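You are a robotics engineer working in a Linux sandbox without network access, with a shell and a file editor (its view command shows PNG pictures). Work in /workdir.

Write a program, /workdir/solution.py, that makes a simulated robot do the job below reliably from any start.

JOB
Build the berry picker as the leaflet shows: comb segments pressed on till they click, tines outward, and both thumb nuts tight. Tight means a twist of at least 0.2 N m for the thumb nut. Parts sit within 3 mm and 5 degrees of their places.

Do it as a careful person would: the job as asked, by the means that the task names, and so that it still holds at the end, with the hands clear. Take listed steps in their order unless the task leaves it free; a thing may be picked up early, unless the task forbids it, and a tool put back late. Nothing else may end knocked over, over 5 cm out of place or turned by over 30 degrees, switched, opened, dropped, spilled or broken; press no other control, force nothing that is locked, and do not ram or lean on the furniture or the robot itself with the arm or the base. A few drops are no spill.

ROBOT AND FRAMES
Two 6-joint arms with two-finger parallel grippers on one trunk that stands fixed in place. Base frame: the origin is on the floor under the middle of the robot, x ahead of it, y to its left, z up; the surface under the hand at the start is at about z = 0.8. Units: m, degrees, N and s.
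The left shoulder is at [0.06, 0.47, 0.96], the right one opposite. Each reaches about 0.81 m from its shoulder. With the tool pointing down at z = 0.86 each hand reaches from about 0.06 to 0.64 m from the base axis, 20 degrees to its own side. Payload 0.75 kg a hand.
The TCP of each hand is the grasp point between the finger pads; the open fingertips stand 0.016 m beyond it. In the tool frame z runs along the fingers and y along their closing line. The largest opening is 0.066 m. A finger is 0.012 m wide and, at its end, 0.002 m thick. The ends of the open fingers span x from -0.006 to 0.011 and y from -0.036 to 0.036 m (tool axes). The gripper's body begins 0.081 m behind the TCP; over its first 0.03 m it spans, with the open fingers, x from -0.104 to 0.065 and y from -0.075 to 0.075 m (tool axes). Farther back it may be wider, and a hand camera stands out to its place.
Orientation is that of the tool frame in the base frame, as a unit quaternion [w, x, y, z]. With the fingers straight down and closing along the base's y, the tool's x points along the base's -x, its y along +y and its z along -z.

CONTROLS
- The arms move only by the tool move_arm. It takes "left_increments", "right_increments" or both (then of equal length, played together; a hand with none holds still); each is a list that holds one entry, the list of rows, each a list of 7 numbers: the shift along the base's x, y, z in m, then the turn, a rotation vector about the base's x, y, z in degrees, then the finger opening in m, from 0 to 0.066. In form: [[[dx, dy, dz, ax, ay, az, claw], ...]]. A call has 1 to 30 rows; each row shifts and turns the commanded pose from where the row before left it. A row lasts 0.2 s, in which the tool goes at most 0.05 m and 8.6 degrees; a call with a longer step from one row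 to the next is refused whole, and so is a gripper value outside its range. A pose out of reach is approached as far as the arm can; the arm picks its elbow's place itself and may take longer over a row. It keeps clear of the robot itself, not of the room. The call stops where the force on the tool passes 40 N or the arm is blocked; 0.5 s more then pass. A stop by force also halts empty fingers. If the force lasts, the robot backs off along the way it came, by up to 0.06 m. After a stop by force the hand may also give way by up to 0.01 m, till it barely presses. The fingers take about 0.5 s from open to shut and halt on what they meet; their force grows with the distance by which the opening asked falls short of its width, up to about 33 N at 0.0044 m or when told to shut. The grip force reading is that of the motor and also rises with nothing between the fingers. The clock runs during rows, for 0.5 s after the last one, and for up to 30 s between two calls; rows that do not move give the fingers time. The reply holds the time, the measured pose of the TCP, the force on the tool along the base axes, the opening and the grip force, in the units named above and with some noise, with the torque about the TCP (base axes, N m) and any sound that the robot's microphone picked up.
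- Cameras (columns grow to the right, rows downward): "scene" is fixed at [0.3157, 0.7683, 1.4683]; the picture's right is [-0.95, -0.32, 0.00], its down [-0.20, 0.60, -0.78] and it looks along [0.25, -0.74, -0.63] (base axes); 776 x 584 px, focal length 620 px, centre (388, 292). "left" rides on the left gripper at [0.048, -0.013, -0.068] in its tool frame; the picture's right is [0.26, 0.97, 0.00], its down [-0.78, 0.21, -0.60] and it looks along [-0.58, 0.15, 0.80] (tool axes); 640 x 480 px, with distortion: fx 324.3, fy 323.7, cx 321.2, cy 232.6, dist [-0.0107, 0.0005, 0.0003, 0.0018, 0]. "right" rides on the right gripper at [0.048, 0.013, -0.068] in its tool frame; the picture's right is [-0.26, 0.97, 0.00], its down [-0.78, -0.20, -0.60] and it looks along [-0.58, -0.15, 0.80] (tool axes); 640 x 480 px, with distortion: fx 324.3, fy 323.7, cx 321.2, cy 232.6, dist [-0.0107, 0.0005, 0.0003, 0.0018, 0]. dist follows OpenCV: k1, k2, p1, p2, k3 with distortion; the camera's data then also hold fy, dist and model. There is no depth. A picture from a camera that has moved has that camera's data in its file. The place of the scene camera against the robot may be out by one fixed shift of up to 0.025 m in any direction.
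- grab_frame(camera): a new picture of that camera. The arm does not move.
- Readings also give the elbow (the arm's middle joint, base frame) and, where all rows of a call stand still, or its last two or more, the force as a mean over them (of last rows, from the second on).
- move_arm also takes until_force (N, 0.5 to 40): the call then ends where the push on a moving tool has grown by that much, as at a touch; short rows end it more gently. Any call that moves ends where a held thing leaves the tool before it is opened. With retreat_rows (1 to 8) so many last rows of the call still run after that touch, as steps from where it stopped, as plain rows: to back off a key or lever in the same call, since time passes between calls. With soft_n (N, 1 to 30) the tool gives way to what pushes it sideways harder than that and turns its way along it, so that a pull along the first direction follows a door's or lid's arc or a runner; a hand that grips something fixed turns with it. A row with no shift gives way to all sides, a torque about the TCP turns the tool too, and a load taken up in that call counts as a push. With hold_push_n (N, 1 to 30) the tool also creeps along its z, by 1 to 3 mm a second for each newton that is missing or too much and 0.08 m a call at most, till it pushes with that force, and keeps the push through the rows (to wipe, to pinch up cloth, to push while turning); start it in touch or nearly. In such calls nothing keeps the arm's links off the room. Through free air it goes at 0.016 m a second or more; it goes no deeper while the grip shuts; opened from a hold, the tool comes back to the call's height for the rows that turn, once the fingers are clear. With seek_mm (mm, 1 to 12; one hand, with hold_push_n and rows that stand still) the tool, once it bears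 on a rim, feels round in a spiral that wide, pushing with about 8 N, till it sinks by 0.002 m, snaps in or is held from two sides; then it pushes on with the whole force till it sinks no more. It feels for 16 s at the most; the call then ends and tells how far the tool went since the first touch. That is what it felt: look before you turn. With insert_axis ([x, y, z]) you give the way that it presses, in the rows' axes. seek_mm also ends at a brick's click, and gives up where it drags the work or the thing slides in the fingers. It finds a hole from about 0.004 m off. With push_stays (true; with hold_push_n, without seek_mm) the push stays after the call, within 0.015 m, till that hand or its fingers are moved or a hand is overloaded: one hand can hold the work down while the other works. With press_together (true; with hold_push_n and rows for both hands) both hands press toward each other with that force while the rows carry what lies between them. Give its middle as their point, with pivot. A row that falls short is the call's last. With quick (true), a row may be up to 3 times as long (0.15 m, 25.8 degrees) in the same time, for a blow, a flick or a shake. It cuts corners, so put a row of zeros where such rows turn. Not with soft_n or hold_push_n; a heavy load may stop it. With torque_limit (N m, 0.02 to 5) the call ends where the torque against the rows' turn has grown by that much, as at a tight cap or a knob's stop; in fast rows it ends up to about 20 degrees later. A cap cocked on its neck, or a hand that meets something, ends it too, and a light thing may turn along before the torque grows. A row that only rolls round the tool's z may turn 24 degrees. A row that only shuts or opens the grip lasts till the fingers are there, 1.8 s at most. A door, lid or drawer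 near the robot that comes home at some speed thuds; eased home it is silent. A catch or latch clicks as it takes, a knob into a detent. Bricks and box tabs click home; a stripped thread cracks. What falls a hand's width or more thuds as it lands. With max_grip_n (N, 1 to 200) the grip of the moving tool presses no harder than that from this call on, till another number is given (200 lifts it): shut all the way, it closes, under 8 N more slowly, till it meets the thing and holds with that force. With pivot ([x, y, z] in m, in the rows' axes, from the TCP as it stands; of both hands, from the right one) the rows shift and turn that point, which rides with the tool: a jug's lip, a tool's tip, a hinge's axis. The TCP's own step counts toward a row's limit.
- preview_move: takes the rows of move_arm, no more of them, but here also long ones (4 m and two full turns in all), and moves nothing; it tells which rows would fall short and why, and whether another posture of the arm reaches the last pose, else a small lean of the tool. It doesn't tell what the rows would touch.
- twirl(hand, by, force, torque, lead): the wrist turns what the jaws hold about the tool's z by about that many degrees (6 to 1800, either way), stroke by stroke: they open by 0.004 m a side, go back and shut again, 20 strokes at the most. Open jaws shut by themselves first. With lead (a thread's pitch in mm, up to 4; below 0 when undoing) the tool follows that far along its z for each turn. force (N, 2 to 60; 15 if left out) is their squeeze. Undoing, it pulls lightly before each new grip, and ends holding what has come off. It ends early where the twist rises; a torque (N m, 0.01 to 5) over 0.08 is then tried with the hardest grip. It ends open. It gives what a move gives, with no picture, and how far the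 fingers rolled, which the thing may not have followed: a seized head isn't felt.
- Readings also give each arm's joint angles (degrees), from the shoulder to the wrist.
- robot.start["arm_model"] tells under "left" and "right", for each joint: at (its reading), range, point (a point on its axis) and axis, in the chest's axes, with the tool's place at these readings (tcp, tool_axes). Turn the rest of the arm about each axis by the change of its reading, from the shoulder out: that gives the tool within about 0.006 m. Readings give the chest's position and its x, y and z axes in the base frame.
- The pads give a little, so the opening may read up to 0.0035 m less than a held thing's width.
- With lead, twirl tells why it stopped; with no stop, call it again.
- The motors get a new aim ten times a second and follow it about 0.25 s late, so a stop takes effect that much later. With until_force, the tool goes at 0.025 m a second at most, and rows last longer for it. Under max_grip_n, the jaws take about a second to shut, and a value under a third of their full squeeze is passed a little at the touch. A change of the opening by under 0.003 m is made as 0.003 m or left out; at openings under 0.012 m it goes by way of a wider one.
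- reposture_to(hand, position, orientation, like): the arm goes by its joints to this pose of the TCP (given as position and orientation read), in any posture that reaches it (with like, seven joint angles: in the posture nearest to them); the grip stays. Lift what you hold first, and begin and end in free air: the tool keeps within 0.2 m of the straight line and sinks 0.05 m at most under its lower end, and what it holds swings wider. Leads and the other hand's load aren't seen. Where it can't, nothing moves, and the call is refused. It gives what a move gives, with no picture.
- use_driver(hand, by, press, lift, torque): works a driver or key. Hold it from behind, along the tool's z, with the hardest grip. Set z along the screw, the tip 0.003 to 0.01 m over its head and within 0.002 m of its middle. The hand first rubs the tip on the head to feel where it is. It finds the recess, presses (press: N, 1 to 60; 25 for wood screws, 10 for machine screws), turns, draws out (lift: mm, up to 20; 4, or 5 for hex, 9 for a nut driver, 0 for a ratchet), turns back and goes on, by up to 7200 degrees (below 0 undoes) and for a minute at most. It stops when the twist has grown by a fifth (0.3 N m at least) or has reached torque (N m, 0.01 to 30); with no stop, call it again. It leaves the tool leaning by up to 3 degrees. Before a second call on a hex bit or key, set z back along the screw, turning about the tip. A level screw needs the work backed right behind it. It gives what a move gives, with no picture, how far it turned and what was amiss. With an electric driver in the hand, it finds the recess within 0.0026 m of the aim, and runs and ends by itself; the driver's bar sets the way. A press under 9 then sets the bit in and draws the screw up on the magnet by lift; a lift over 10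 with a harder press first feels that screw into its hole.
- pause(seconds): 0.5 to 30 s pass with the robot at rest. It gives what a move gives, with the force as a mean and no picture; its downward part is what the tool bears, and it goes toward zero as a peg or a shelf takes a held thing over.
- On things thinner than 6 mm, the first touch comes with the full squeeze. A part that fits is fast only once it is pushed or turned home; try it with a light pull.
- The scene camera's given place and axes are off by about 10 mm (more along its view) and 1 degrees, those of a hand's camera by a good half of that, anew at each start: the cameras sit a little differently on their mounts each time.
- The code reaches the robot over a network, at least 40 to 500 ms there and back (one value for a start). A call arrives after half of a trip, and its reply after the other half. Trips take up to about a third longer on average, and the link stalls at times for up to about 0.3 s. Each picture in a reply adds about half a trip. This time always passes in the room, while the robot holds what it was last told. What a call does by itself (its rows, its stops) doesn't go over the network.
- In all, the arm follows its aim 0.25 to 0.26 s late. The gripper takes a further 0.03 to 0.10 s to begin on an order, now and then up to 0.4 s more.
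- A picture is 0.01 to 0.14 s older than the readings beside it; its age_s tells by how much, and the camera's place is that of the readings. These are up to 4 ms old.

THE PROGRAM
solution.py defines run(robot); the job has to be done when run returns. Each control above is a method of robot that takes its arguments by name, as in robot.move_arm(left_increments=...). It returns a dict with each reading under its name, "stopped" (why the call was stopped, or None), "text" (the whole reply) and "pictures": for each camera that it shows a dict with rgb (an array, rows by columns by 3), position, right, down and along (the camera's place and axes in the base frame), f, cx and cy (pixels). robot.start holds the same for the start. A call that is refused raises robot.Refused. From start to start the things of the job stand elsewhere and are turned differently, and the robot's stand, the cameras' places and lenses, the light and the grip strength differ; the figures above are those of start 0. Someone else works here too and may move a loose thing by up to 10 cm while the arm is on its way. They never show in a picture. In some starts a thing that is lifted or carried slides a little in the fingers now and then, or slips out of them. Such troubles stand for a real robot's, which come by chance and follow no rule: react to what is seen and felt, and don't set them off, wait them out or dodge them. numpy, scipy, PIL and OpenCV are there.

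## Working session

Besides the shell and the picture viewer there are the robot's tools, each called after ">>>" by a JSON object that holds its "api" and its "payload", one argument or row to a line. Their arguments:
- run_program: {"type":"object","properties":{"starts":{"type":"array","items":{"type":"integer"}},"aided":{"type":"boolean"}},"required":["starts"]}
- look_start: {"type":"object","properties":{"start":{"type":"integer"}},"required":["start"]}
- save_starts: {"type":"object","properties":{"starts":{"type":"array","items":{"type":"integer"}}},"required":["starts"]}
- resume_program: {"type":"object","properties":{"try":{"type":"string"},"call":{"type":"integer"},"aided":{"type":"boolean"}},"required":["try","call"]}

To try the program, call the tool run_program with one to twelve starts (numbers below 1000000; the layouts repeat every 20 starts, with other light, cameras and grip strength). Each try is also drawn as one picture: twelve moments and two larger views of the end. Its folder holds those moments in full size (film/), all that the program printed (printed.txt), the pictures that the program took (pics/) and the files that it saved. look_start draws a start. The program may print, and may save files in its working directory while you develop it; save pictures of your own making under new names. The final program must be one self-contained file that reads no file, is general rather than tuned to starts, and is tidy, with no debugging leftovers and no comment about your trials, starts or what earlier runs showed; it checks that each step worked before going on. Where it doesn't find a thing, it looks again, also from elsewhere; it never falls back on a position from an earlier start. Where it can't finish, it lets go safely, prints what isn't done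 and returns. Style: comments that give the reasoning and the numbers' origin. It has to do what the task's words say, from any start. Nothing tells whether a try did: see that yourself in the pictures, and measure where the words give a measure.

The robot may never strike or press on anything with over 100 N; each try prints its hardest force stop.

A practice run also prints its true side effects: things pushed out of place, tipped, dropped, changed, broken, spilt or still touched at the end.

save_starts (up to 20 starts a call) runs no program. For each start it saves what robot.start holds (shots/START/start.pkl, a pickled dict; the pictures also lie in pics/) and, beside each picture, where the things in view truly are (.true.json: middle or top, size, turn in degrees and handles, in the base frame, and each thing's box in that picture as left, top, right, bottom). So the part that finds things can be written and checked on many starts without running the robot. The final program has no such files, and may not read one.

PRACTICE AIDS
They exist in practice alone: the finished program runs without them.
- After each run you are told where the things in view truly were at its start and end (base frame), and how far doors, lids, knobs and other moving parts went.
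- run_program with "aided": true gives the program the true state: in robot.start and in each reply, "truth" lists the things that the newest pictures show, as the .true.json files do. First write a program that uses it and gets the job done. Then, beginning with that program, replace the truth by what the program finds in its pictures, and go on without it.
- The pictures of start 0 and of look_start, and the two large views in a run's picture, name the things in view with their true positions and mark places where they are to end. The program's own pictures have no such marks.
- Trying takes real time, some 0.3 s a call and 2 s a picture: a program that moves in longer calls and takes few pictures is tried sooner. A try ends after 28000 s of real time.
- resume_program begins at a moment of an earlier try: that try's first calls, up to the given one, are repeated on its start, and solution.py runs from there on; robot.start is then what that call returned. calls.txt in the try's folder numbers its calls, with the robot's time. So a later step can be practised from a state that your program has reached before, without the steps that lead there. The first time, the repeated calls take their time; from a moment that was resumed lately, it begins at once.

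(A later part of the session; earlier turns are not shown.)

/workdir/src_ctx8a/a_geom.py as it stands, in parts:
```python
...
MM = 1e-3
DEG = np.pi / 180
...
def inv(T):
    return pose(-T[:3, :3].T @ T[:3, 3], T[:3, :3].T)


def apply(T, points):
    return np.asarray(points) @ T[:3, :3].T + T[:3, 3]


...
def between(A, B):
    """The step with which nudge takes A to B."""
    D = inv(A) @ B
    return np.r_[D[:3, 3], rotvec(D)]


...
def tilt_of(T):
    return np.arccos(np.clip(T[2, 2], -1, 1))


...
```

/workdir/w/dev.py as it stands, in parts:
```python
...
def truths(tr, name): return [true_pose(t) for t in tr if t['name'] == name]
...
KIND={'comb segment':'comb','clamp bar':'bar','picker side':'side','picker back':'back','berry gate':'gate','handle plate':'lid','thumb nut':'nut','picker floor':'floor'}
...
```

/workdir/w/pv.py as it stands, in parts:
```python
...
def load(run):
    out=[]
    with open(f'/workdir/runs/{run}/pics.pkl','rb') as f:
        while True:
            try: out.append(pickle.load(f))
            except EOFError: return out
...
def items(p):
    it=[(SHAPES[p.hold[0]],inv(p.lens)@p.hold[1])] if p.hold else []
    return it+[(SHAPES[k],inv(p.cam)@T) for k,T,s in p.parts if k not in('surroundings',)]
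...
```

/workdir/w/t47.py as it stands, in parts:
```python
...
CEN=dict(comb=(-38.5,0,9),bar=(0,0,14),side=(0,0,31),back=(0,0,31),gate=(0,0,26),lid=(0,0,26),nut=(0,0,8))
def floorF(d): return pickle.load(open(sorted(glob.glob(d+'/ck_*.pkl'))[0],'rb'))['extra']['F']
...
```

```bash
cd /workdir && awk '/^carry gate/{f=1} f' runs/031_start63/log.txt | grep -v "^TRUE\|cand\|\[pic" | cut -c1-170 | head -90
```

```text
carry gate right 0.0 lean 0 [ 0.08 -0.25  0.01] [-0.03  0.    0.02]
   fit gate 0.78 n93/93 [-0.2 -0.2  0.1  0.  -0.1 -0.1]
   fit gate 0.77 n97/97 [ 0.5  0.1 -0.2  0.  -0.2 -0. ]
   hover [-0.11 -0.06 -1.27  0.14 -0.06 -0.08]
   at part [-0.59  0.3  -0.39  0.11  0.02 -0.12]
   gap 0.0048 0.0078
   fit held gate 0.84 n46/46 [ 0.6  0.1  0.   0.1 -0.6  0.1]
   fit held gate 0.92 n45/45 [ 0.6 -0.   0.1 -0.  -0.7 -0. ]
   fit floor 0.53 n184/614 [ 0.2  0.2  0.2  0.  -0.1 -0.5]
   hover [-0.26  0.72  0.17] [ 0.16 -0.15  0.04]
   fit held gate 0.89 n45/45 [ 0.6 -0.   0.1 -0.  -0.7 -0. ]
   fit floor 0.51 n178/597 [ 0.  -1.  -0.4  0.1 -0.1  0.3]
   miss [[-0.0, 1.9, 0.9], [-0.4, 1.9, 0.7]]
   hover [0.5  0.28 0.72] [ 0.1  -0.05 -0.16]
   fit held gate 0.88 n46/46 [ 0.6 -0.   0.1 -0.  -0.7 -0. ]
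   fit floor 0.50 n186/608 [ 0.1 -0.2 -0.5  0.2 -0.1  0. ]
   miss [[0.5, 0.4, 0.8], [0.2, 0.4, 0.7]]
   ENTRY gate 0 loops 2 sunk [[0.6, 1.0, 8.4], [0.8, 1.0, 7.8]] [1.9, 4.3, 3.7] time_s: 772.7
   fit held gate 0.91 n46/46 [ 0.6 -0.   0.1 -0.  -0.6 -0. ]
   fit floor 0.51 n172/587 [-0.   0.1 -0.1  0.2 -0.  -0. ]
   CHECK [[0.6, 1.2, 8.9], [0.8, 1.2, 8.2]]
   hover [1.01 2.07 8.32] [ 0.73 -0.54  0.2 ]
   fit held gate 0.38 n46/46 [ 0.9  0.2 -0.1  0.2 -1.5 -0.8]
   fit      SLID 0.63 n55/55 [ 1.  17.4  6.6 25.7 -1.3  0.9]
   fit floor 0.47 n210/564 [ 0.2  0.9  0.1  0.2 -0.1 -0. ]
   miss [[-0.2, -1.0, -16.0], [1.8, 10.4, 36.1]]
   hover [0.04 3.17 7.43] [ 0.95 -0.38  0.38]
   fit held gate 0.28 n55/55 [-1.4  0.1 -0.2  0.2  1.7 -1.5]
   fit      SLID 0.62 n61/61 [ 0.4 16.4  6.5 27.  -0.3 -0.4]
   fit floor 0.57 n264/498 [-0.1  0.4 -0.2  0.1 -0.2 -0.1]
Trying again: the gate sits too crooked in the fingers
CHECKPOINT 439 trouble 11:02:45 cpu 191 t 645.7 781.2
Trying again: the gate sits too crooked in the fingers
CHECKPOINT 441 trouble 11:02:57 cpu 191 t 645.7 785.9
Trying again: the gate sits too crooked in the fingers
CHECKPOINT 442 trouble 11:02:58 cpu 191 t 645.7 785.9
found nut 1.16 [  28. -122.   15.] 3 178
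      no nut 1.15 [  27. -121.   -0.] 9 0
found nut 1.11 [-100.  134.   -0.] 9 0
      no nut 1.03 [-100.  134.   16.] 173 180
found lid 0.92 [-106. -273.   -0.] 36 0
      no lid 0.74 [-106. -273.   -0.] 36 0
      no lid 0.73 [-106. -273.   -0.] 36 0
found nut 1.15 [-100.  134.   -0.] 9 0
found nut 1.14 [  27. -121.   -0.] 9 0
      no nut 1.10 [  30. -122.   16.] -20 179
      no nut 1.08 [-100.  132.   17.] 155 179
found lid 0.93 [-106. -274.   -1.] 36 0
      no lid 0.76 [-106. -274.   -1.] 36 0
      no lid 0.76 [-106. -274.   -1.] 36 0
Trying again: the gate sits too crooked in the fingers
CHECKPOINT 472 trouble 11:07:58 cpu 248 t 874.1 789.9
Trying again: the gate sits too crooked in the fingers
CHECKPOINT 474 trouble 11:08:04 cpu 248 t 905.4 789.9
Trying again: the gate sits too crooked in the fingers
CHECKPOINT 476 trouble 11:08:09 cpu 248 t 907.0 789.9
   fit held gate 0.66 n64/64 [-0.6 -0.1  0.  -0.2  0.9 -0.3]
STOPPED time_s: 926.4 | right hand out of reach, approached as far as the arm can: row 7 (row 7: the arm would meet the robot's body; short by 0.003 m and 0.0 degrees) [2
   put down [ 2.87  0.32 -2.49 -0.43 -1.07 -0.21]
found gate 1.18 [-106. -153.   -0.] 99 0
      no gate 1.03 [-106. -153.   -0.] 99 0
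      no gate 0.83 [-123. -156.   -0.] 99 0
      no gate 0.71 [-145. -160.   -0.] 99 0
      no gate 0.69 [ -64. -147.   -0.] 99 1
      no gate 0.67 [-240. -311.  -13.] 0 75
      no gate 0.62 [-240. -326.  -12.] 1 74
      no gate 0.59 [-190. -307.    3.] -177 103
      no gate 0.58 [-191. -296.   10.] 178 110
      no gate 0.56 [-190. -300.    2.] 179 102
      no gate 0.53 [ -44. -144.   -0.] 99 1
      no gate 0.52 [-240. -298.  -13.] 0 74
found gate 1.05 [-106. -152.   -0.] 99 0
      no gate 0.94 [-106. -153.   -0.] 99 0
      no gate 0.71 [-122. -155.   -0.] 99 0
      no gate 0.67 [-240. -311.  -13.] 0 75
      no gate 0.65 [-149. -160.   -0.] 99 0
      no gate 0.62 [-240. -326.  -12.] 1 74
      no gate 0.59 [-190. -307.    3.] -177 103
      no gate 0.59 [ -69. -146.   -0.] 99 0
      no gate 0.58 [-191. -296.   10.] 178 110
      no gate 0.56 [-190. -300.    2.] 179 102
      no gate 0.52 [-240. -298.  -13.] 0 74
found nut 1.13 [  28. -120.   -0.] 0 0
found nut 1.08 [-100.  134.   -0.] 9 0
      no nut 1.07 [  27. -119.   15.] -49 179
found gate 1.05 [-106. -152.   -0.] 99 0
      no nut 1.02 [-100.  134.   16.] 78 179
found lid 0.97 [-105. -274.   -0.] 36 0
      no gate 0.83 [-106. -152.   -0.] 99 0
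      no lid 0.80 [-105. -274.   -0.] 36 0
```

```bash
cd /workdir && cat w/t47.py; cat w/pv.py; awk '/^carry gate/{f=1} f' runs/031_start63/log.txt | grep "\[pic" | head -10
```

```text
from pv import *
import glob
CEN=dict(comb=(-38.5,0,9),bar=(0,0,14),side=(0,0,31),back=(0,0,31),gate=(0,0,26),lid=(0,0,26),nut=(0,0,8))
def floorF(d): return pickle.load(open(sorted(glob.glob(d+'/ck_*.pkl'))[0],'rb'))['extra']['F']
if __name__=='__main__':
  for d in sorted(glob.glob('/workdir/runs/%s_start*'%sys.argv[1])):
    F=floorF(d);last=None
    for i,x in enumerate(load(d.split('/')[-1])):
        if not x['hold']: last=None;continue
        k,h=x['hold'];T=x['tool']@h;c=apply(T,np.array(CEN[k])*MM)
        tt=[(np.linalg.norm(apply(inv(F),t['centre'])-c),j) for j,t in enumerate(x['truth']) if KIND.get(t['name'])==k]
        if not tt or min(tt)[0]>.05: continue
        t=x['truth'][min(tt)[1]];ct=apply(inv(F),t['centre']);loc=apply(inv(x['tool']),ct)/MM
        if (last is None and np.linalg.norm(ct-c)>3.5*MM) or (last is not None and last[0]==k and np.linalg.norm(loc-last[1])>2.5 and x['call']-last[2]<7):
            print(d[-2:],i,k,'true-believed',(ct-c)/MM,'tilt',t['tilt'],'believed',round(tilt_of(T)/DEG),'moved in tool',None if last is None else loc-last[1],'z %.0f'%(ct[2]/MM))
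        last=k,loc,x['call']
# usage: pv.py RUN idx,idx [crop|full] : pictures of a run with the believed models drawn in
from eng import *
import sys
def load(run):
    out=[]
    with open(f'/workdir/runs/{run}/pics.pkl','rb') as f:
        while True:
            try: out.append(pickle.load(f))
            except EOFError: return out
def pic(d):
    p=Picture.__new__(Picture);p.__dict__=dict(d);p.rgb=cv2.imdecode(d["rgb"],1);p.smooth=cv2.GaussianBlur(p.rgb.astype(np.float32),(0,0),.6)
    p.free=np.unpackbits(d['free'])[:p.rgb[...,0].size].reshape(p.rgb.shape[:2])>0
    p.claimed=np.zeros(p.free.shape,np.uint8)
    p.cam=d['tool']@d['lens'];return p
def items(p):
    it=[(SHAPES[p.hold[0]],inv(p.lens)@p.hold[1])] if p.hold else []
    return it+[(SHAPES[k],inv(p.cam)@T) for k,T,s in p.parts if k not in('surroundings',)]
if __name__=='__main__':
    D=load(sys.argv[1]);mode=sys.argv[3] if len(sys.argv)>3 else 'full';out=[]
    for i in map(int,sys.argv[2].split(',')):
        p=pic(D[i]);p.rgb=(p.rgb/255)**.7*255
        sc=2 if 'crop' in mode else 1
        im=draw(p,[] if 'raw' in mode else items(p),sc)
        if 'crop' in mode: im=im[200:680,320:960]
        im=im.copy();cv2.putText(im,str(i),(5,470),0,.8,(0,255,255),2);out.append(im)
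    mont(out,2 if len(out) in(2,4) else min(3,len(out)))
  [pic 116 call 409]
  [pic 117 call 411]
  [pic 118 call 417]
  [pic 119 call 420]
  [pic 120 call 423]
  [pic 121 call 427]
  [pic 122 call 430]
  [pic 123 call 434]
  [pic 124 call 438]
  [pic 125 call 445]
```

```bash
cd /workdir && for s in 67 75 69; do echo "== $s"; awk '/^carry gate/{f=1} f' runs/031_start$s/log.txt | grep -v "^TRUE\|cand\|   no \|fit floor" | cut -c1-150 | head -34; done
```

```text
== 67
carry gate right 0.7 lean 10 [ 0.08 -0.25  0.01] [-0.03  0.    0.02]
  [pic 121 call 426]
   fit gate 0.92 n77/77 [ 0.6 -0.1  0.   0.  -0.   0. ]
  [pic 122 call 428]
   fit gate 0.85 n73/73 [-0.1 -0.2  0.5  0.  -0.   0. ]
   hover [-0.8   0.23 -1.79  0.26 -0.14 -0.33]
   at part [ 0.1  -0.46  0.9  -0.26 -0.02  0.16]
   gap 0.0042 0.0078
  [pic 123 call 434]
   fit held gate 0.61 n56/56 [-0.3  0.1  0.4  0.2  0.1 -0. ]
   fit      SLID 0.91 n56/56 [-0.2  0.5  3.7  0.1  0.3 -0.2]
  [pic 124 call 437]
   fit held gate 0.91 n54/54 [ 0.3  0.   0.1  0.  -0.2 -0.2]
   hover [-0.71  0.74  0.22] [ 0.1  -0.27  0.05]
  [pic 125 call 441]
   fit held gate 0.93 n54/54 [ 0.2  0.   0.1  0.  -0.2 -0.2]
   miss [[-0.6, 1.0, 0.9], [-0.6, 1.0, 1.1]]
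   ENTRY gate 0 loops 1 sunk [[1.2, -0.5, 6.5], [0.9, -0.5, 6.7]] [0.8, 1.4, 3.8] time_s: 782.7
  [pic 126 call 444]
   fit held gate 0.93 n54/54 [ 0.3  0.   0.1  0.  -0.2 -0.2]
   CHECK [[1.4, -0.1, 7.2], [1.2, -0.1, 7.3]]
   hover [ 1.49  5.1  14.59] [ 1.76 -0.7   0.04]
  [pic 127 call 448]
   fit held gate 0.57 n55/55 [ 0.2 -0.  -0.1 -0.  -0.  -0.1]
   fit      SLID 0.79 n58/58 [ -0.1 -12.6  -1.  -19.4  -0.    0.1]
   miss [[1.4, 10.9, 29.4], [1.3, 5.0, -7.9]]
   hover [ 1.7  4.5 14.4] [ 1.42 -0.79 -0.18]
  [pic 128 call 452]
   fit held gate 0.65 n57/57 [ 0.2 -0.  -0.1 -0.   0.  -0. ]
   miss [[1.1, 4.9, 13.6], [2.2, 4.9, 16.5]]
   hover [ 1.78  4.89 14.11] [ 1.48 -0.5   0.12]
  [pic 129 call 456]
   fit held gate 0.66 n57/57 [ 0.2 -0.  -0.1 -0.  -0.  -0.2]
   miss [[1.6, 5.0, 12.8], [1.8, 5.0, 15.8]]
== 75
carry gate right 0.8 lean 10 [ 0.08 -0.25  0.01] [-0.07 -0.04  0.02]
  [pic 199 call 685]
   fit gate 0.77 n103/103 [-0.5  0.1  0.   0.   0.2  0.1]
  [pic 200 call 687]
   fit gate 0.71 n95/95 [ 0.1 -0.1 -0.5  0.   0.3  0.1]
   hover [ 0.66 -0.11 -1.01 -0.07  0.26 -0.12]
   at part [ 0.5  -0.74  0.24  0.22 -0.48 -0.09]
   gap 0.005 0.0078
  [pic 201 call 693]
   fit held gate 0.85 n61/61 [-0.   0.   0.2  0.  -0.2 -0. ]
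  [pic 202 call 695]
   fit held gate 0.81 n60/60 [-0.1  0.1  0.2  0.1 -0.   0.1]
   hover [-1.03  1.65  3.91] [-0.01 -0.25  0.1 ]
  [pic 203 call 699]
   fit held gate 0.81 n60/60 [-0.3  0.   0.2  0.1  0.1  0.1]
   miss [[-1.3, 2.0, 3.9], [-1.5, 2.0, 3.9]]
   hover [ 0.16 -0.76 -0.34] [ 0.    0.23 -0.  ]
  [pic 204 call 703]
   fit held gate 0.81 n60/60 [-0.1  0.1  0.2  0.1 -0.2  0. ]
   miss [[0.6, -0.9, -0.1], [0.7, -0.9, -0.2]]
   ENTRY gate 0 loops 2 sunk [[0.4, 0.7, 7.2], [-0.0, 0.7, 7.0]] [12.8, 14.8, 2.0] time_s: 1355.2
  [pic 205 call 706]
   fit held gate 0.81 n61/61 [-0.1  0.1  0.2  0.1 -0.1  0.1]
   CHECK [[0.6, 0.7, 7.4], [0.3, 0.7, 7.1]]
   hover [ 0.22  4.43 10.81] [ 1.51 -0.87  0.12]
  [pic 206 call 710]
   fit held gate 0.40 n59/59 [-0.9 -0.  -0.1 -0.   1.6 -0.2]
   fit      SLID 0.67 n70/70 [ -1.1 -16.    1.5 -24.4   0.9   0.4]
   miss [[-0.4, 13.6, 32.4], [0.0, 3.8, -15.6]]
   hover [-0.75  5.07 14.17] [ 1.42 -1.2  -0.04]
  [pic 207 call 714]
   fit held gate 0.31 n66/66 [ 0.6 -0.  -0.1 -0.1 -0.2 -1.4]
   fit      SLID 0.69 n80/80 [ -0.4 -19.4  -1.  -28.1   0.5   0. ]
Trying again: the gate sits too crooked in the fingers
== 69
carry gate right 0.0 lean 0 [ 0.08 -0.25  0.01] [-0.03  0.    0.02]
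  [pic 112 call 397]
   fit gate 0.61 n89/89 [ 0.1 -1.1  0.1 -0.1 -0.1  0.2]
  [pic 113 call 399]
   fit gate 0.64 n92/92 [ 0.6  0.3  0.1 -0.  -0.2  0. ]
   hover [-0.95  0.27 -1.1   0.1   0.13 -0.08]
   at part [-0.81  0.64  0.01 -0.11 -0.27 -0.07]
   gap 0.0047 0.0078
  [pic 114 call 405]
   fit held gate 0.87 n42/42 [-0.6 -0.   0.  -0.   0.8 -0.1]
  [pic 115 call 408]
   fit held gate 0.82 n42/42 [ 0.9  0.   0.   0.  -1.1  0. ]
   hover [-0.2   0.13 -1.09] [-0.   -0.01  0.25]
  [pic 116 call 411]
   fit held gate 0.89 n42/42 [ 0.9  0.   0.   0.  -1.1  0. ]
   miss [[-0.2, -0.1, -1.0], [0.1, -0.1, -0.9]]
   ENTRY gate 0 loops 1 sunk [[1.1, 0.3, 6.2], [1.5, 0.3, 6.1]] [3.1, 1.8, 3.7] time_s: 867.5
  [pic 117 call 414]
   fit held gate 0.86 n42/42 [ 0.8  0.   0.   0.  -1.   0. ]
   CHECK [[1.1, 0.6, 6.3], [1.5, 0.6, 6.1]]
   hover [-0.14  0.25  1.75] [ 0.09  0.06 -0.18]
  [pic 118 call 418]
   fit held gate 0.76 n41/41 [ 3.4 -0.1  0.2 -0.1 -4.3  0.3]
   miss [[0.1, 0.5, 1.9], [0.1, 0.5, 1.8]]
   ENTRY gate 0 loops 1 sunk [[-0.4, 0.1, 7.3], [0.1, 0.1, 7.1]] [8.3, 8.6, 6.8] time_s: 878.1
  [pic 119 call 421]
   fit held gate 0.57 n41/41 [ 3.5 -0.1  0.2 -0.1 -4.4  0.4]
   CHECK [[-0.2, 0.6, 7.4], [0.2, 0.6, 7.2]]
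   seat [ 0.51  0.87 -0.04] [3.7, 3.7, 7.8] time_s: 881.9
   push 5 [ 0.28  0.49 -0.24] [0.3, 0.2, 10.3] time_s: 883.9
  [pic 120 call 425]
   fit held gate 0.47 n43/43 [-2.8  0.  -0.   0.   3.9 -0.2]
   SEATED gate [-7.    0.67 -0.08  0.13  8.54 -0.44] False
  [pic 121 call 428]
```

```bash
cd /workdir/w && python pv.py 031_start63 122,123 full && cp a.png b.png && python pv.py 031_start67 126,127 full && python -c "
import cv2,numpy as np
cv2.imwrite('a.png',np.vstack([cv2.imread('b.png'),cv2.imread('a.png')]))"
```

```text
(no output)
```

View /workdir/w/a.png

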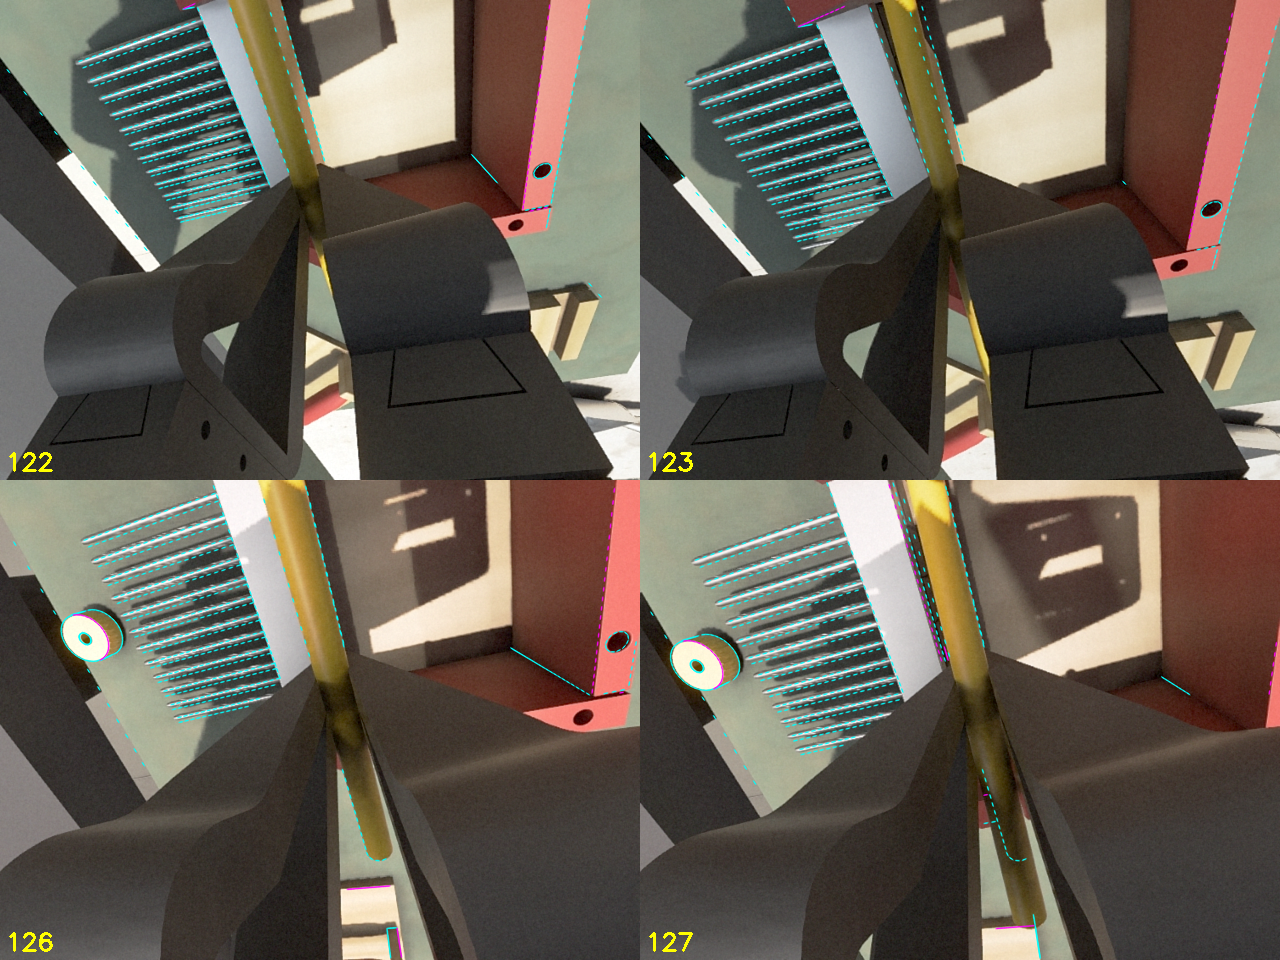

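```bash
cd /workdir/w && cat > t55.py <<'E'
# usage: t55.py RUN kind : true place (floor frame) vs believed, for each picture with that kind held
from t47 import *
kind=sys.argv[2]
for d in sorted(glob.glob('/workdir/runs/%s'%sys.argv[1])):
    n=0
    for i,x in enumerate(load(d.split('/')[-1])):
        if not x['hold'] or x['hold'][0]!=kind: continue
        n+=1
        if n>int(sys.argv[3]): continue
        k,h=x['hold'];T=inv(x['parts'][0][1])@x['tool']@h;c=apply(T,np.array(CEN[k])*MM)
        Fs=truths(x['truth'],'picker floor')
        if not Fs: continue
        F=Fs[0]
        tt=[(np.linalg.norm(apply(inv(F),t['centre'])-c),j) for j,t in enumerate(x['truth']) if KIND.get(t['name'])==k]
        if not tt or np.abs(c[:2]).max()>.1: continue
        t=x['truth'][min(tt)[1]];ct=apply(inv(F),t['centre'])
        print(d[-2:],i,'true',(ct/MM).round(1),'bel',(c/MM).round(1),'tilt',t['tilt'],'bel',round(tilt_of(T)/DEG), t['size'] if n==2 else '')
E
python t55.py '031_start*' gate 7 | cut -c1-130
```

```text
60 126 true [-33.   -0.4 119. ] bel [-32.7  -0.3 117.5] tilt 1 bel 0 [0.134, 0.008, 0.052]
60 127 true [-30.   -1.5  99. ] bel [-30.6  -0.5  97.4] tilt 1 bel 1 
60 128 true [-30.   -2.5 107. ] bel [-30.3  -1.2 105.9] tilt 1 bel 0 
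60 129 true [-29.   -1.5  92. ] bel [-29.9  -0.3  90.6] tilt 1 bel 0 
60 130 true [-30.   -0.5  59. ] bel [-30.9   0.1  57.1] tilt 0 bel 0 
60 131 true [-30.   -1.5  47. ] bel [-30.3  -0.4  45.5] tilt 0 bel 0 
61 135 true [-32.    0.4 117. ] bel [-32.6   1.1 115.9] tilt 0 bel 0 [0.134, 0.008, 0.052]
61 136 true [-29.   -1.5 103. ] bel [-29.7  -0.3 102.4] tilt 1 bel 0 
61 137 true [-30.   -1.5  90. ] bel [-29.9  -0.1  90. ] tilt 0 bel 0 
61 138 true [-28.   -1.5  56. ] bel [-28.5  -0.9  55.9] tilt 1 bel 0 
61 139 true [-28.   -2.5  54. ] bel [-29.8  -1.4  53.6] tilt 5 bel 1 
61 140 true [-28.   -1.5  45. ] bel [-29.7  -0.3  44.4] tilt 5 bel 0 
63 119 true [-31.   0. 118.] bel [-31.4   0.4 117. ] tilt 0 bel 0 [0.134, 0.008, 0.052]
63 120 true [-30.   0. 103.] bel [-30.2  -0.1 101.8] tilt 1 bel 0 
63 121 true [-29.  -1. 103.] bel [-29.5  -0.4 101.9] tilt 1 bel 0 
63 122 true [-30.  -2.  89.] bel [-30.6  -1.   88.6] tilt 0 bel 0 
63 123 true [-29.  -7.  71.] bel [-28.7   2.2  64.4] tilt 22 bel 1 
63 124 true [-29.  -9.  71.] bel [-30.1   3.3  63.5] tilt 22 bel 1 
64 120 true [-30.   -0.5 118. ] bel [-31.2   0.4 116.6] tilt 1 bel 0 [0.134, 0.008, 0.052]
64 121 true [-30.   -0.5 102. ] bel [-30.2   0.4 102.5] tilt 1 bel 0 
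64 122 true [-31.   -0.5  89. ] bel [-30.6  -0.4  89.9] tilt 1 bel 0 
64 123 true [-29.   -1.5  56. ] bel [-29.8   0.   56.5] tilt 1 bel 0 
64 124 true [-29.   -1.5  46. ] bel [-29.1  -0.2  46.5] tilt 1 bel 0 
64 125 true [-29.   -1.5  45. ] bel [-29.3  -0.8  45.3] tilt 1 bel 1 
65 141 true [-31.   -0.5 117. ] bel [-31.3   1.6 116.6] tilt 1 bel 0 [0.134, 0.008, 0.052]
65 142 true [-31.   -0.5 104. ] bel [-31.2   1.2 103.4] tilt 1 bel 0 
65 143 true [-29.   -0.5 102. ] bel [-29.6   0.1 101.4] tilt 1 bel 0 
65 144 true [-30.   -1.5  90. ] bel [-29.7  -0.3  89.1] tilt 1 bel 0 
65 145 true [-29.   -0.5  57. ] bel [-29.1   0.2  56.1] tilt 1 bel 0 
65 146 true [-29.   -1.5  57. ] bel [-30.4  -0.6  56.3] tilt 4 bel 0 
67 124 true [-31.    0.1 117. ] bel [-32.3  -0.1 117.4] tilt 1 bel 0 [0.134, 0.008, 0.052]
67 125 true [-30.1  -1.  101. ] bel [-31.1   0.6 101.9] tilt 1 bel 0 
67 126 true [-30.1  -1.   90. ] bel [-31.1   0.6  90.3] tilt 1 bel 0 
67 127 true [-28.2  -4.   70. ] bel [-28.4   6.3  71.2] tilt 21 bel 2 
67 128 true [-28.3  -8.   71. ] bel [-28.1   5.6  71. ] tilt 22 bel 2 
67 129 true [-28.3  -8.   71. ] bel [-27.9   5.8  70.2] tilt 22 bel 2 
69 115 true [-33.    0.4 116. ] bel [-32.2   1.5 115.4] tilt 2 bel 0 [0.134, 0.008, 0.052]
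69 116 true [-30.   -0.5 102. ] bel [-30.    0.3 101.2] tilt 1 bel 0 
69 117 true [-31.   -1.5  91. ] bel [-30.8  -0.2  91. ] tilt 1 bel 0 
69 118 true [-30.   -0.5  57. ] bel [-30.   -0.1  56.7] tilt 1 bel 0 
69 119 true [-28.   -1.5  45. ] bel [-29.5  -0.   43.9] tilt 4 bel 0 
69 120 true [-28.   -1.5  45. ] bel [-29.   -0.2  43.9] tilt 5 bel 1 
72 116 true [-30.1  -1.  117. ] bel [-31.    1.1 117.5] tilt 1 bel 0 [0.134, 0.008, 0.052]
72 117 true [-30.1  -1.  103. ] bel [-29.7   1.  103.9] tilt 0 bel 0 
72 118 true [-29.1  -1.   92. ] bel [-29.    0.7  93. ] tilt 0 bel 0 
72 119 true [-30.1  -2.   55. ] bel [-30.1   0.   56.1] tilt 0 bel 0 
72 120 true [-30.   0.  46.] bel [-30.1   0.8  47.3] tilt 0 bel 0 
72 121 true [-30.1  -1.   45. ] bel [-30.6   1.3  43.6] tilt 3 bel 0 
73 110 true [-31.    0.1 118. ] bel [-31.7   0.1 117.3] tilt 1 bel 0 [0.134, 0.008, 0.052]
73 111 true [-30.   0. 104.] bel [-30.5  -0.1 103.6] tilt 0 bel 0 
73 112 true [-29.   0.  94.] bel [-30.1  -0.3  93.4] tilt 1 bel 0 
73 113 true [-29.   0.  57.] bel [-30.2   0.3  56.5] tilt 1 bel 0 
73 114 true [-30.   1.  45.] bel [-30.3   1.4  48.1] tilt 0 bel 0 
73 115 true [-27.9   3.   46. ] bel [-29.7   2.4  46. ] tilt 3 bel 1 
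75 202 true [-35.   2. 118.] bel [-35.7   2.2 116.8] tilt 0 bel 0 [0.134, 0.008, 0.052]
75 203 true [-30.   1. 107.] bel [-31.    1.3 105.8] tilt 1 bel 0 
75 204 true [-29.  -1. 102.] bel [-30.1  -0.6 101.4] tilt 0 bel 0 
75 205 true [-29.  -1.  91.] bel [-30.1  -0.6  89.7] tilt 0 bel 0 
75 206 true [-29.  -4.  70.] bel [-29.4   5.4  66.6] tilt 21 bel 2 
75 207 true [-29.2  -9.5  71. ] bel [-29.8   6.   69.6] tilt 22 bel 2 
79 124 true [-31.   1. 117.] bel [-31.    2.6 117. ] tilt 0 bel 0 [0.134, 0.008, 0.052]
79 125 true [-31.   0. 104.] bel [-31.2   1.4 103.4] tilt 1 bel 0 
79 126 true [-30.  -1. 102.] bel [-30.5   0.4 101.9] tilt 1 bel 1 
79 127 true [-30.   0.  91.] bel [-30.8   0.8  90.7] tilt 1 bel 0 
79 128 true [-30.   0.  58.] bel [-30.2   0.8  57.3] tilt 1 bel 0 
79 129 true [-31.   0.  46.] bel [-30.9   1.1  45.2] tilt 1 bel 0 
```

```bash
cd /workdir/w && cat > t56.py <<'E'
# bias of the believed held pose against the floor: mean and spread per kind
from t47 import *
import collections
R=collections.defaultdict(list)
for d in sorted(glob.glob('/workdir/runs/%s_start*'%sys.argv[1])):
    D=load(d.split('/')[-1]);F0=floorF(d)
    for i,x in enumerate(D[:-1]):
        y=D[i+1]
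        if not x['hold'] or not y['hold']: continue
        k,h=y['hold'];T=inv(y['parts'][0][1])@x['tool']@h;c=apply(T,np.array(CEN[k])*MM)
        Fs=truths(x['truth'],'picker floor')
        if not Fs or np.abs(c[:2]).max()>.11: continue
        F=Fs[0]
        tt=[(np.linalg.norm(apply(inv(F),t['centre'])-c),j) for j,t in enumerate(x['truth']) if KIND.get(t['name'])==k]
        if not tt or min(tt)[0]>.006: continue
        t=x['truth'][min(tt)[1]];ct=apply(inv(F),t['centre'])
        R[k,x['arm']].append(np.r_[ct-c,between(y['parts'][0][1],inv(F0)@F)[:3]]/MM)
for k,v in R.items(): print(k,len(v),np.mean(v,0).round(1),np.std(v,0).round(1))
E
python t56.py 031; cd ..; awk '/^carry gate/{f=1} f' runs/031_start69/log.txt | grep -v "cand\|   no \|fit floor" | cut -c1-250 | sed -n 34,48p; grep -h "INSPECT gate" runs/031_*/log.txt
```

```text
('comb', 'left') 136 [-0.   0.   0.6 -0.1 -0.2  0. ] [0.5 0.7 1.  0.4 0.4 0.4]
('bar', 'right') 40 [ 0.  -0.2  0.2 -0.1 -0.1  0. ] [0.7 0.8 0.9 0.5 0.4 0. ]
('side', 'left') 83 [ 0.3  0.   0.5 -0.2 -0.1  0. ] [0.8 0.6 1.2 0.4 0.5 0. ]
('side', 'right') 58 [ 0.1  0.1 -0.3 -0.  -0.1  0. ] [0.7 0.5 0.8 0.4 0.4 0. ]
('back', 'left') 38 [-0.  -0.   0.7  0.  -0.5  0. ] [1.  0.9 0.8 0.5 0.6 0. ]
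('gate', 'right') 69 [ 0.5 -0.7  0.3 -0.1  0.1  0. ] [0.6 0.8 0.9 0.4 0.5 0. ]
('lid', 'right') 43 [0.4 0.  0.6 0.  0.1 0. ] [0.5 0.4 0.4 0.4 0.3 0. ]
('nut', 'right') 48 [ 0.2 -0.1  0.5 -0.  -0.1  0. ] [0.7 0.6 0.5 0.5 0.5 0. ]
('comb', 'right') 58 [ 0.1  0.4  1.1  0.1 -0.1  0. ] [0.6 1.1 1.4 0.4 0.4 0. ]
('back', 'right') 19 [-0.5  0.2  0.4  0.5  0.1  0. ] [0.4 0.4 0.4 0.5 0.3 0. ]
('nut', 'left') 18 [ 0.3  0.   1.  -0.1 -0.3  0. ] [0.6 0.6 0.5 0.3 0.6 0. ]
  [pic 121 call 428]
   INSPECT gate 0.38 0.72 n82 [-0.64 -0.18  0.78 -0.09 -0.53 -0.32] [-2.42 -1.99  3.21 -1.31  1.46 -0.37]
Trying again: the gate does not sit in its place
TRUE [('bar', -55.0, 4.0, 24.0, -91.0, 0), ('side', 1.0, 64.0, 41.0, -91.0, 0), ('side', -3.0, -59.0, 41.0, -92.0, 0), ('back', 58.0, 1.0, 41.0, -91.0, 0), ('gate', -30.0, 2.0, 45.0, 89.0, 0), ('lid', -90.0, -280.0, 25.0, -90.0, 0), ('comb', -93.0, 4
CHECKPOINT 429 trouble 11:07:37 cpu 151 t 693.0 891.6
  [pic 122 call 433]
  [pic 123 call 436]
  [pic 124 call 438]
found gate 0.57 [-187.  -96.    7.] 179 123
  [pic 125 call 440]
  [pic 126 call 442]
  [pic 127 call 445]
  [pic 128 call 447]
  [pic 129 call 449]
  [pic 130 call 451]
   INSPECT gate 0.73 0.75 n91 [ 0.29 -0.05 -0.08 -0.02 -0.08  0.11] [-3.09  0.01 -0.07 -0.74  3.94  0.2 ]
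   INSPECT gate 0.75 0.54 n101 [ 0.03 -0.12 -0.01 -0.07  1.1  -0.53] [ 0.35 -0.19  5.49 -2.13 -0.8  -2.04]
   INSPECT gate 0.75 0.90 n95 [-0.39  0.05 -0.11 -0.01  0.39  0.33] [ 3.13  0.29 -0.32  1.21 -3.77  0.53]
   INSPECT gate 0.85 0.92 n72 [-0.2  -0.24  0.53 -0.27 -0.16  0.17] [-0.11 -0.94  2.11 -2.44 -0.38  0.05]
   INSPECT gate 0.67 0.68 n117 [ 0.71  0.07  0.3   0.1  -0.57 -0.05] [ 0.74 -0.56  1.09 -0.36 -0.75 -0.16]
   INSPECT gate 0.83 0.89 n117 [-1.5  -0.29  0.75 -0.41  1.58  0.11] [-0.07 -1.05  2.5  -2.46 -0.23 -0.05]
   INSPECT gate 0.38 0.72 n82 [-0.64 -0.18  0.78 -0.09 -0.53 -0.32] [-2.42 -1.99  3.21 -1.31  1.46 -0.37]
   INSPECT gate 0.87 0.93 n115 [-0.84 -0.35  0.59 -0.05  1.1  -0.11] [-0.91 -1.8   2.22 -0.86  1.07 -0.16]
   INSPECT gate 0.64 0.71 n104 [-0.6  -0.29  0.54 -0.29  0.86  0.44] [-0.84  2.63 -0.2   0.09  1.04  0.27]
   INSPECT gate 0.73 0.81 n126 [ 0.47 -0.69  0.39 -0.22 -0.45 -0.28] [ 0.42 -2.31  2.29 -1.59 -0.59 -0.4 ]
```

```bash
cd /workdir && n=$(grep -n "Trying again" runs/031_start74/log.txt | head -1 | cut -d: -f1); head -$((n+2)) runs/031_start74/log.txt | grep "carry\|ENTRY\|CHECK\|push\|DRAG\|Trying\|TRUTH\|SLID\|SEATED" | cut -c1-200 | tail -32
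```

```text
CHECKPOINT 42 ready 10:35:33 cpu 63 t 59.8 100.2
carry comb right 0.0 lean 0 [-0.12  0.01 -0.  ] [-0.05  0.04  0.01]
   ENTRY comb 0 loops 2 sunk [[-0.2, -0.4, 5.0], [-0.2, -0.5, 4.9]] [1.1, 1.5, 10.7] time_s: 173.5
   CHECK [[0.1, -0.1, 4.8], [0.1, -0.3, 4.8]]
   push 12 [-0.31  0.12  0.18] [3.9, 3.3, 20.0] time_s: 176.5 | heard: snap
TRUTH floor [0. 0. 0.] [('comb', -54.5, 46.0, 10.0, 0, 0)]
CHECKPOINT 72 comb 10:37:32 cpu 70 t 59.8 181.2
carry comb right 0.7 lean 0 [-0.07  0.09 -0.  ] [-0.05  0.03  0.01]
   ENTRY comb 0 loops 1 sunk [[0.1, 0.3, 4.8], [0.1, 0.2, 4.8]] [-3.9, -3.4, 10.0] time_s: 216.5
   CHECK [[0.2, 0.3, 4.9], [0.2, 0.2, 4.9]]
   push 12 [-0.26  0.31 -0.17] [2.7, 3.8, 18.2] time_s: 219.5 | heard: snap
   DRAG [-53.75  67.71  -0.  ] [-47.27  62.37  -0.26]
TRUTH floor [-48.  62.  -1.] [('comb', -54.0, 27.4, 11.0, 0, 1), ('comb', -54.3, 45.4, 10.0, 0, 0)]
CHECKPOINT 100 comb 10:39:35 cpu 75 t 59.8 229.5
carry comb right 1.7 lean 15 [-0.04  0.16 -0.  ] [-0.1   0.07  0.01]
   fit      SLID 0.65 n70/120 [ 0.1 -0.4 -0.4 -7.4 -0.1 -0.4]
   fit      SLID 0.59 n30/80 [ 0.  -0.3 -1.6  0.5 -0.  -0.2]
   ENTRY comb 0 loops 1 sunk [[-1.0, 5.1, 3.0], [-1.0, 5.3, 3.0]] [-0.6, -1.6, 14.0] time_s: 264.9
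   ENTRY comb 1 loops 3 sunk [[-1.4, 1.7, 1.0], [-1.4, 1.6, 1.0]] [0.0, 0.9, 21.2] time_s: 284.9
   ENTRY comb 2 loops 2 sunk [[-0.6, 1.1, 1.0], [-0.6, 1.2, 1.0]] [0.9, 2.3, 20.1] time_s: 300.6
   ENTRY comb 3 loops 1 sunk [[-0.7, 2.2, 1.2], [-0.7, 2.3, 1.2]] [0.6, 0.8, 17.0] time_s: 311.1
   ENTRY comb 4 loops 2 sunk [[-0.5, 1.4, 0.9], [-0.5, 1.5, 1.1]] [-4.3, -3.5, 16.5] time_s: 326.1
   ENTRY comb 5 loops 1 sunk [[-0.3, 0.7, 0.8], [-0.3, 0.9, 0.9]] [-3.3, -5.0, 17.1] time_s: 336.9
   ENTRY comb 6 loops 1 sunk [[-1.3, 2.5, 1.0], [-1.3, 2.4, 1.0]] [2.1, 3.5, 18.6] time_s: 347.9
   ENTRY comb 7 loops 1 sunk [[-0.1, 0.9, 0.7], [-0.1, 0.9, 0.7]] [-3.2, -3.3, 17.9] time_s: 358.5
Trying again: the comb does not go on
CHECKPOINT 194 trouble 10:47:11 cpu 94 t 59.8 358.5
```

```bash
cd /workdir && awk '/^CHECKPOINT 100/{f=1} f' runs/031_start74/log.txt | cut -c1-130 | head -42; cd w; python t55.py '031_start74' comb 40 | cut -c1-100 | sed -n 8,40p
```

```text
CHECKPOINT 100 comb 10:39:35 cpu 75 t 59.8 229.5
carry comb right 1.7 lean 15 [-0.04  0.16 -0.  ] [-0.1   0.07  0.01]
  [pic 33 call 103]
   fit comb 0.31 n91/167 [-0.4 -0.5  0.1  0.1  0.   1.1]
  [pic 34 call 105]
   fit comb 0.39 n91/156 [ 0.   0.1 -0.  -0.1  0.   0.1]
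   hover [-0.52  1.69 -1.51 -0.23  0.2   0.15]
   at part [-0.1  -0.   -2.72 -0.06 -0.22 -0.12]
   gap 0.0214 0.022
  [pic 35 call 112]
   fit held comb 0.31 n57/106 [ 0.1 -0.3  0.  -0.2 -0.1 -0.2]
   fit      SLID 0.65 n70/120 [ 0.1 -0.4 -0.4 -7.4 -0.1 -0.4]
  [pic 36 call 114]
   fit held comb 0.46 n32/82 [ 0.  -0.1 -0.2  0.1 -0.  -0. ]
   fit floor 0.46 n220/372 [-0.5 -0.3 -0.1 -0.1 -0.  -0. ]
   hover [0.74 0.3  1.5 ] [ 0.11 -0.11  0.25]
  [pic 37 call 117]
   fit held comb 0.44 n31/81 [ 0.  -0.1 -0.2  0.1 -0.  -0. ]
   fit      SLID 0.59 n30/80 [ 0.  -0.3 -1.6  0.5 -0.  -0.2]
   fit floor 0.46 n213/360 [ 0.4  0.3 -0.2 -0.  -0.  -0.1]
   miss [[0.3, -0.4, 0.1], [0.3, -0.3, 0.1]]
   ENTRY comb 0 loops 1 sunk [[-1.0, 5.1, 3.0], [-1.0, 5.3, 3.0]] [-0.6, -1.6, 14.0] time_s: 264.9
   hover [-0.74  0.56 -0.41] [-0.09  0.02  0.03]
  [pic 38 call 125]
   fit held comb 0.37 n30/78 [-0.  -0.1  0.  -0.1  0.   0.2]
   fit floor 0.43 n209/360 [ 0.5  0.8  0.1  0.  -0.  -0.1]
   fit floor 0.43 n209/360 [ 0.5  0.8  0.1  0.  -0.  -0.1]
   miss [[-1.2, -0.5, -0.7], [-1.2, -0.3, -0.7]]
   hover [-1.35  0.48  0.09] [-0.02  0.05 -0.09]
  [pic 39 call 129]
   fit held comb 0.37 n30/78 [-0.  -0.1 -0.  -0.1  0.   0.2]
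   fit floor 0.43 n216/368 [ 0.1  0.1  0.1  0.  -0.  -0.1]
   fit floor 0.43 n216/368 [ 0.1  0.1  0.1  0.  -0.  -0.1]
   miss [[-1.4, 0.4, 0.1], [-1.4, 0.4, 0.1]]
   hover [ 0.41 -0.54  0.11] [ 0.09 -0.05  0.05]
  [pic 40 call 133]
   fit held comb 0.38 n30/79 [-0.  -0.1  0.  -0.1  0.   0.2]
   fit floor 0.44 n214/359 [-0.1 -0.2 -0.1  0.   0.  -0.1]
   fit floor 0.43 n214/359 [-0.1 -0.2 -0.1  0.   0.  -0.1]
   miss [[0.5, -0.4, 0.3], [0.5, -0.4, 0.3]]
   ENTRY comb 1 loops 3 sunk [[-1.4, 1.7, 1.0], [-1.4, 1.6, 1.0]] [0.0, 0.9, 21.2] time_s: 284.9
   hover [ 0.63 -0.33 -0.39] [-0.02  0.03  0.01]
74 31 true [-93.  28.  24.] bel [-92.4  27.1  23.4] tilt 0 bel 0 
74 35 true [-33.7  97.4  37. ] bel [-34.6  94.7  36.1] tilt 0 bel 1 
74 36 true [-93.1   6.4  44. ] bel [-93.9   5.2  42.3] tilt 7 bel 1 
74 37 true [-92.2   8.4  36. ] bel [-92.1   7.7  34.5] tilt 8 bel 0 
74 38 true [-93.2  10.4  37. ] bel [-93.3   8.1  32.1] tilt 38 bel 0 
74 39 true [-93.2  11.4  38. ] bel [-93.8   8.   33.3] tilt 38 bel 0 
74 40 true [-91.2  10.4  38. ] bel [-92.1   7.1  32.8] tilt 38 bel 0 
74 41 true [-93.3   7.7  37. ] bel [-92.4   6.8  32.3] tilt 38 bel 0 
74 42 true [-93.4   9.7  38. ] bel [-92.8   7.2  32.8] tilt 38 bel 0 
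74 43 true [-92.4   9.8  38. ] bel [-92.2   8.6  33.3] tilt 38 bel 0 
74 44 true [-94.4   9.7  37. ] bel [-93.8   7.5  32.2] tilt 39 bel 0 
74 45 true [-93.4  10.7  38. ] bel [-93.7   7.3  32.5] tilt 38 bel 0 
74 46 true [-90.4   8.9  38. ] bel [-90.9   6.6  32.6] tilt 39 bel 0 
74 47 true [-93.5  11.7  38. ] bel [-93.4   9.1  33.1] tilt 39 bel 1 
74 48 true [-93.4   9.7  38. ] bel [-93.4   7.1  32.7] tilt 39 bel 0 
74 66 true [-93.4  10.7  45. ] bel [-93.7  10.6  45. ] tilt 0 bel 0 
74 67 true [-92.4   9.8  35. ] bel [-92.6   8.6  34.1] tilt 1 bel 1 
74 68 true [-92.4  10.8  24. ] bel [-92.6   8.7  23.2] tilt 0 bel 0 
74 73 true [-93.8  -8.3  44. ] bel [-94.1  -8.7  44.6] tilt 2 bel 0 
74 74 true [-90.8  -8.2  30. ] bel [-91.   -9.   30.9] tilt 2 bel 1 
74 75 true [-91.7  -9.2  31. ] bel [-92.1 -10.1  32.1] tilt 2 bel 0 
74 76 true [-92.6  -9.9  27. ] bel [-96.1 -11.   29.8] tilt 2 bel 0 
74 77 true [-94.7  -9.   29. ] bel [-93.9 -10.6  33.8] tilt 2 bel 0 
74 95 true [-54.3 -73.   21. ] bel [-55.2 -55.1  42.3] tilt 2 bel 1 
74 96 true [90.8 -6.5 74. ] bel [-90.8  -8.1  45.8] tilt 178 bel 0 
```

```bash
cd /workdir && awk '/^CHECKPOINT 194/{f=1} f' runs/031_start74/log.txt | grep -v "cand\|   no " | cut -c1-200 | head -30
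```

```text
CHECKPOINT 194 trouble 10:47:11 cpu 94 t 59.8 358.5
  [pic 49 call 197]
   fit held comb 0.18 n30/77 [ 0.  -0.4  0.1 -0.1 -0.   0. ]
   fit      SLID 0.49 n57/123 [-0.2  8.1  6.  36.1  0.4 -0.1]
   put down [-0.24  0.63  0.76 -0.27 -0.08 -0.25]
  [pic 50 call 205]
  [pic 51 call 207]
  [pic 52 call 209]
  [pic 53 call 212]
  [pic 54 call 215]
  [pic 55 call 218]
  [pic 56 call 220]
  [pic 57 call 223]
  [pic 58 call 225]
  [pic 59 call 227]
  [pic 60 call 229]
found comb 0.81 [-85. -45.  -0.] 83 0
  [pic 61 call 231]
  [pic 62 call 234]
found comb 0.92 [-85. -44.  -0.] 80 0
carry comb right 0.7 lean 0 [-0.09 -0.04 -0.  ] [-0.1   0.08  0.01]
  [pic 63 call 237]
   fit comb 0.44 n91/167 [ 0.6  0.  -0.4 -0.2  0.   1.2]
  [pic 64 call 239]
   fit comb 0.38 n91/165 [ 0.1 -0.1 -0.2 -0.2  0.   0.2]
   hover [ 1.26 -0.42 -1.18  0.16  0.36  0.24]
   at part [ 0.44 -0.02  0.22 -0.04  0.22 -0.05]
   gap 0.0214 0.022
  [pic 65 call 245]
   fit held comb 0.53 n57/115 [-0.2 -0.2 -0.4  0.2  0.1 -0. ]
```

```bash
cd /workdir/w && python pv.py 031_start74 33,34,35,38 crop
```

```text
(no output)
```

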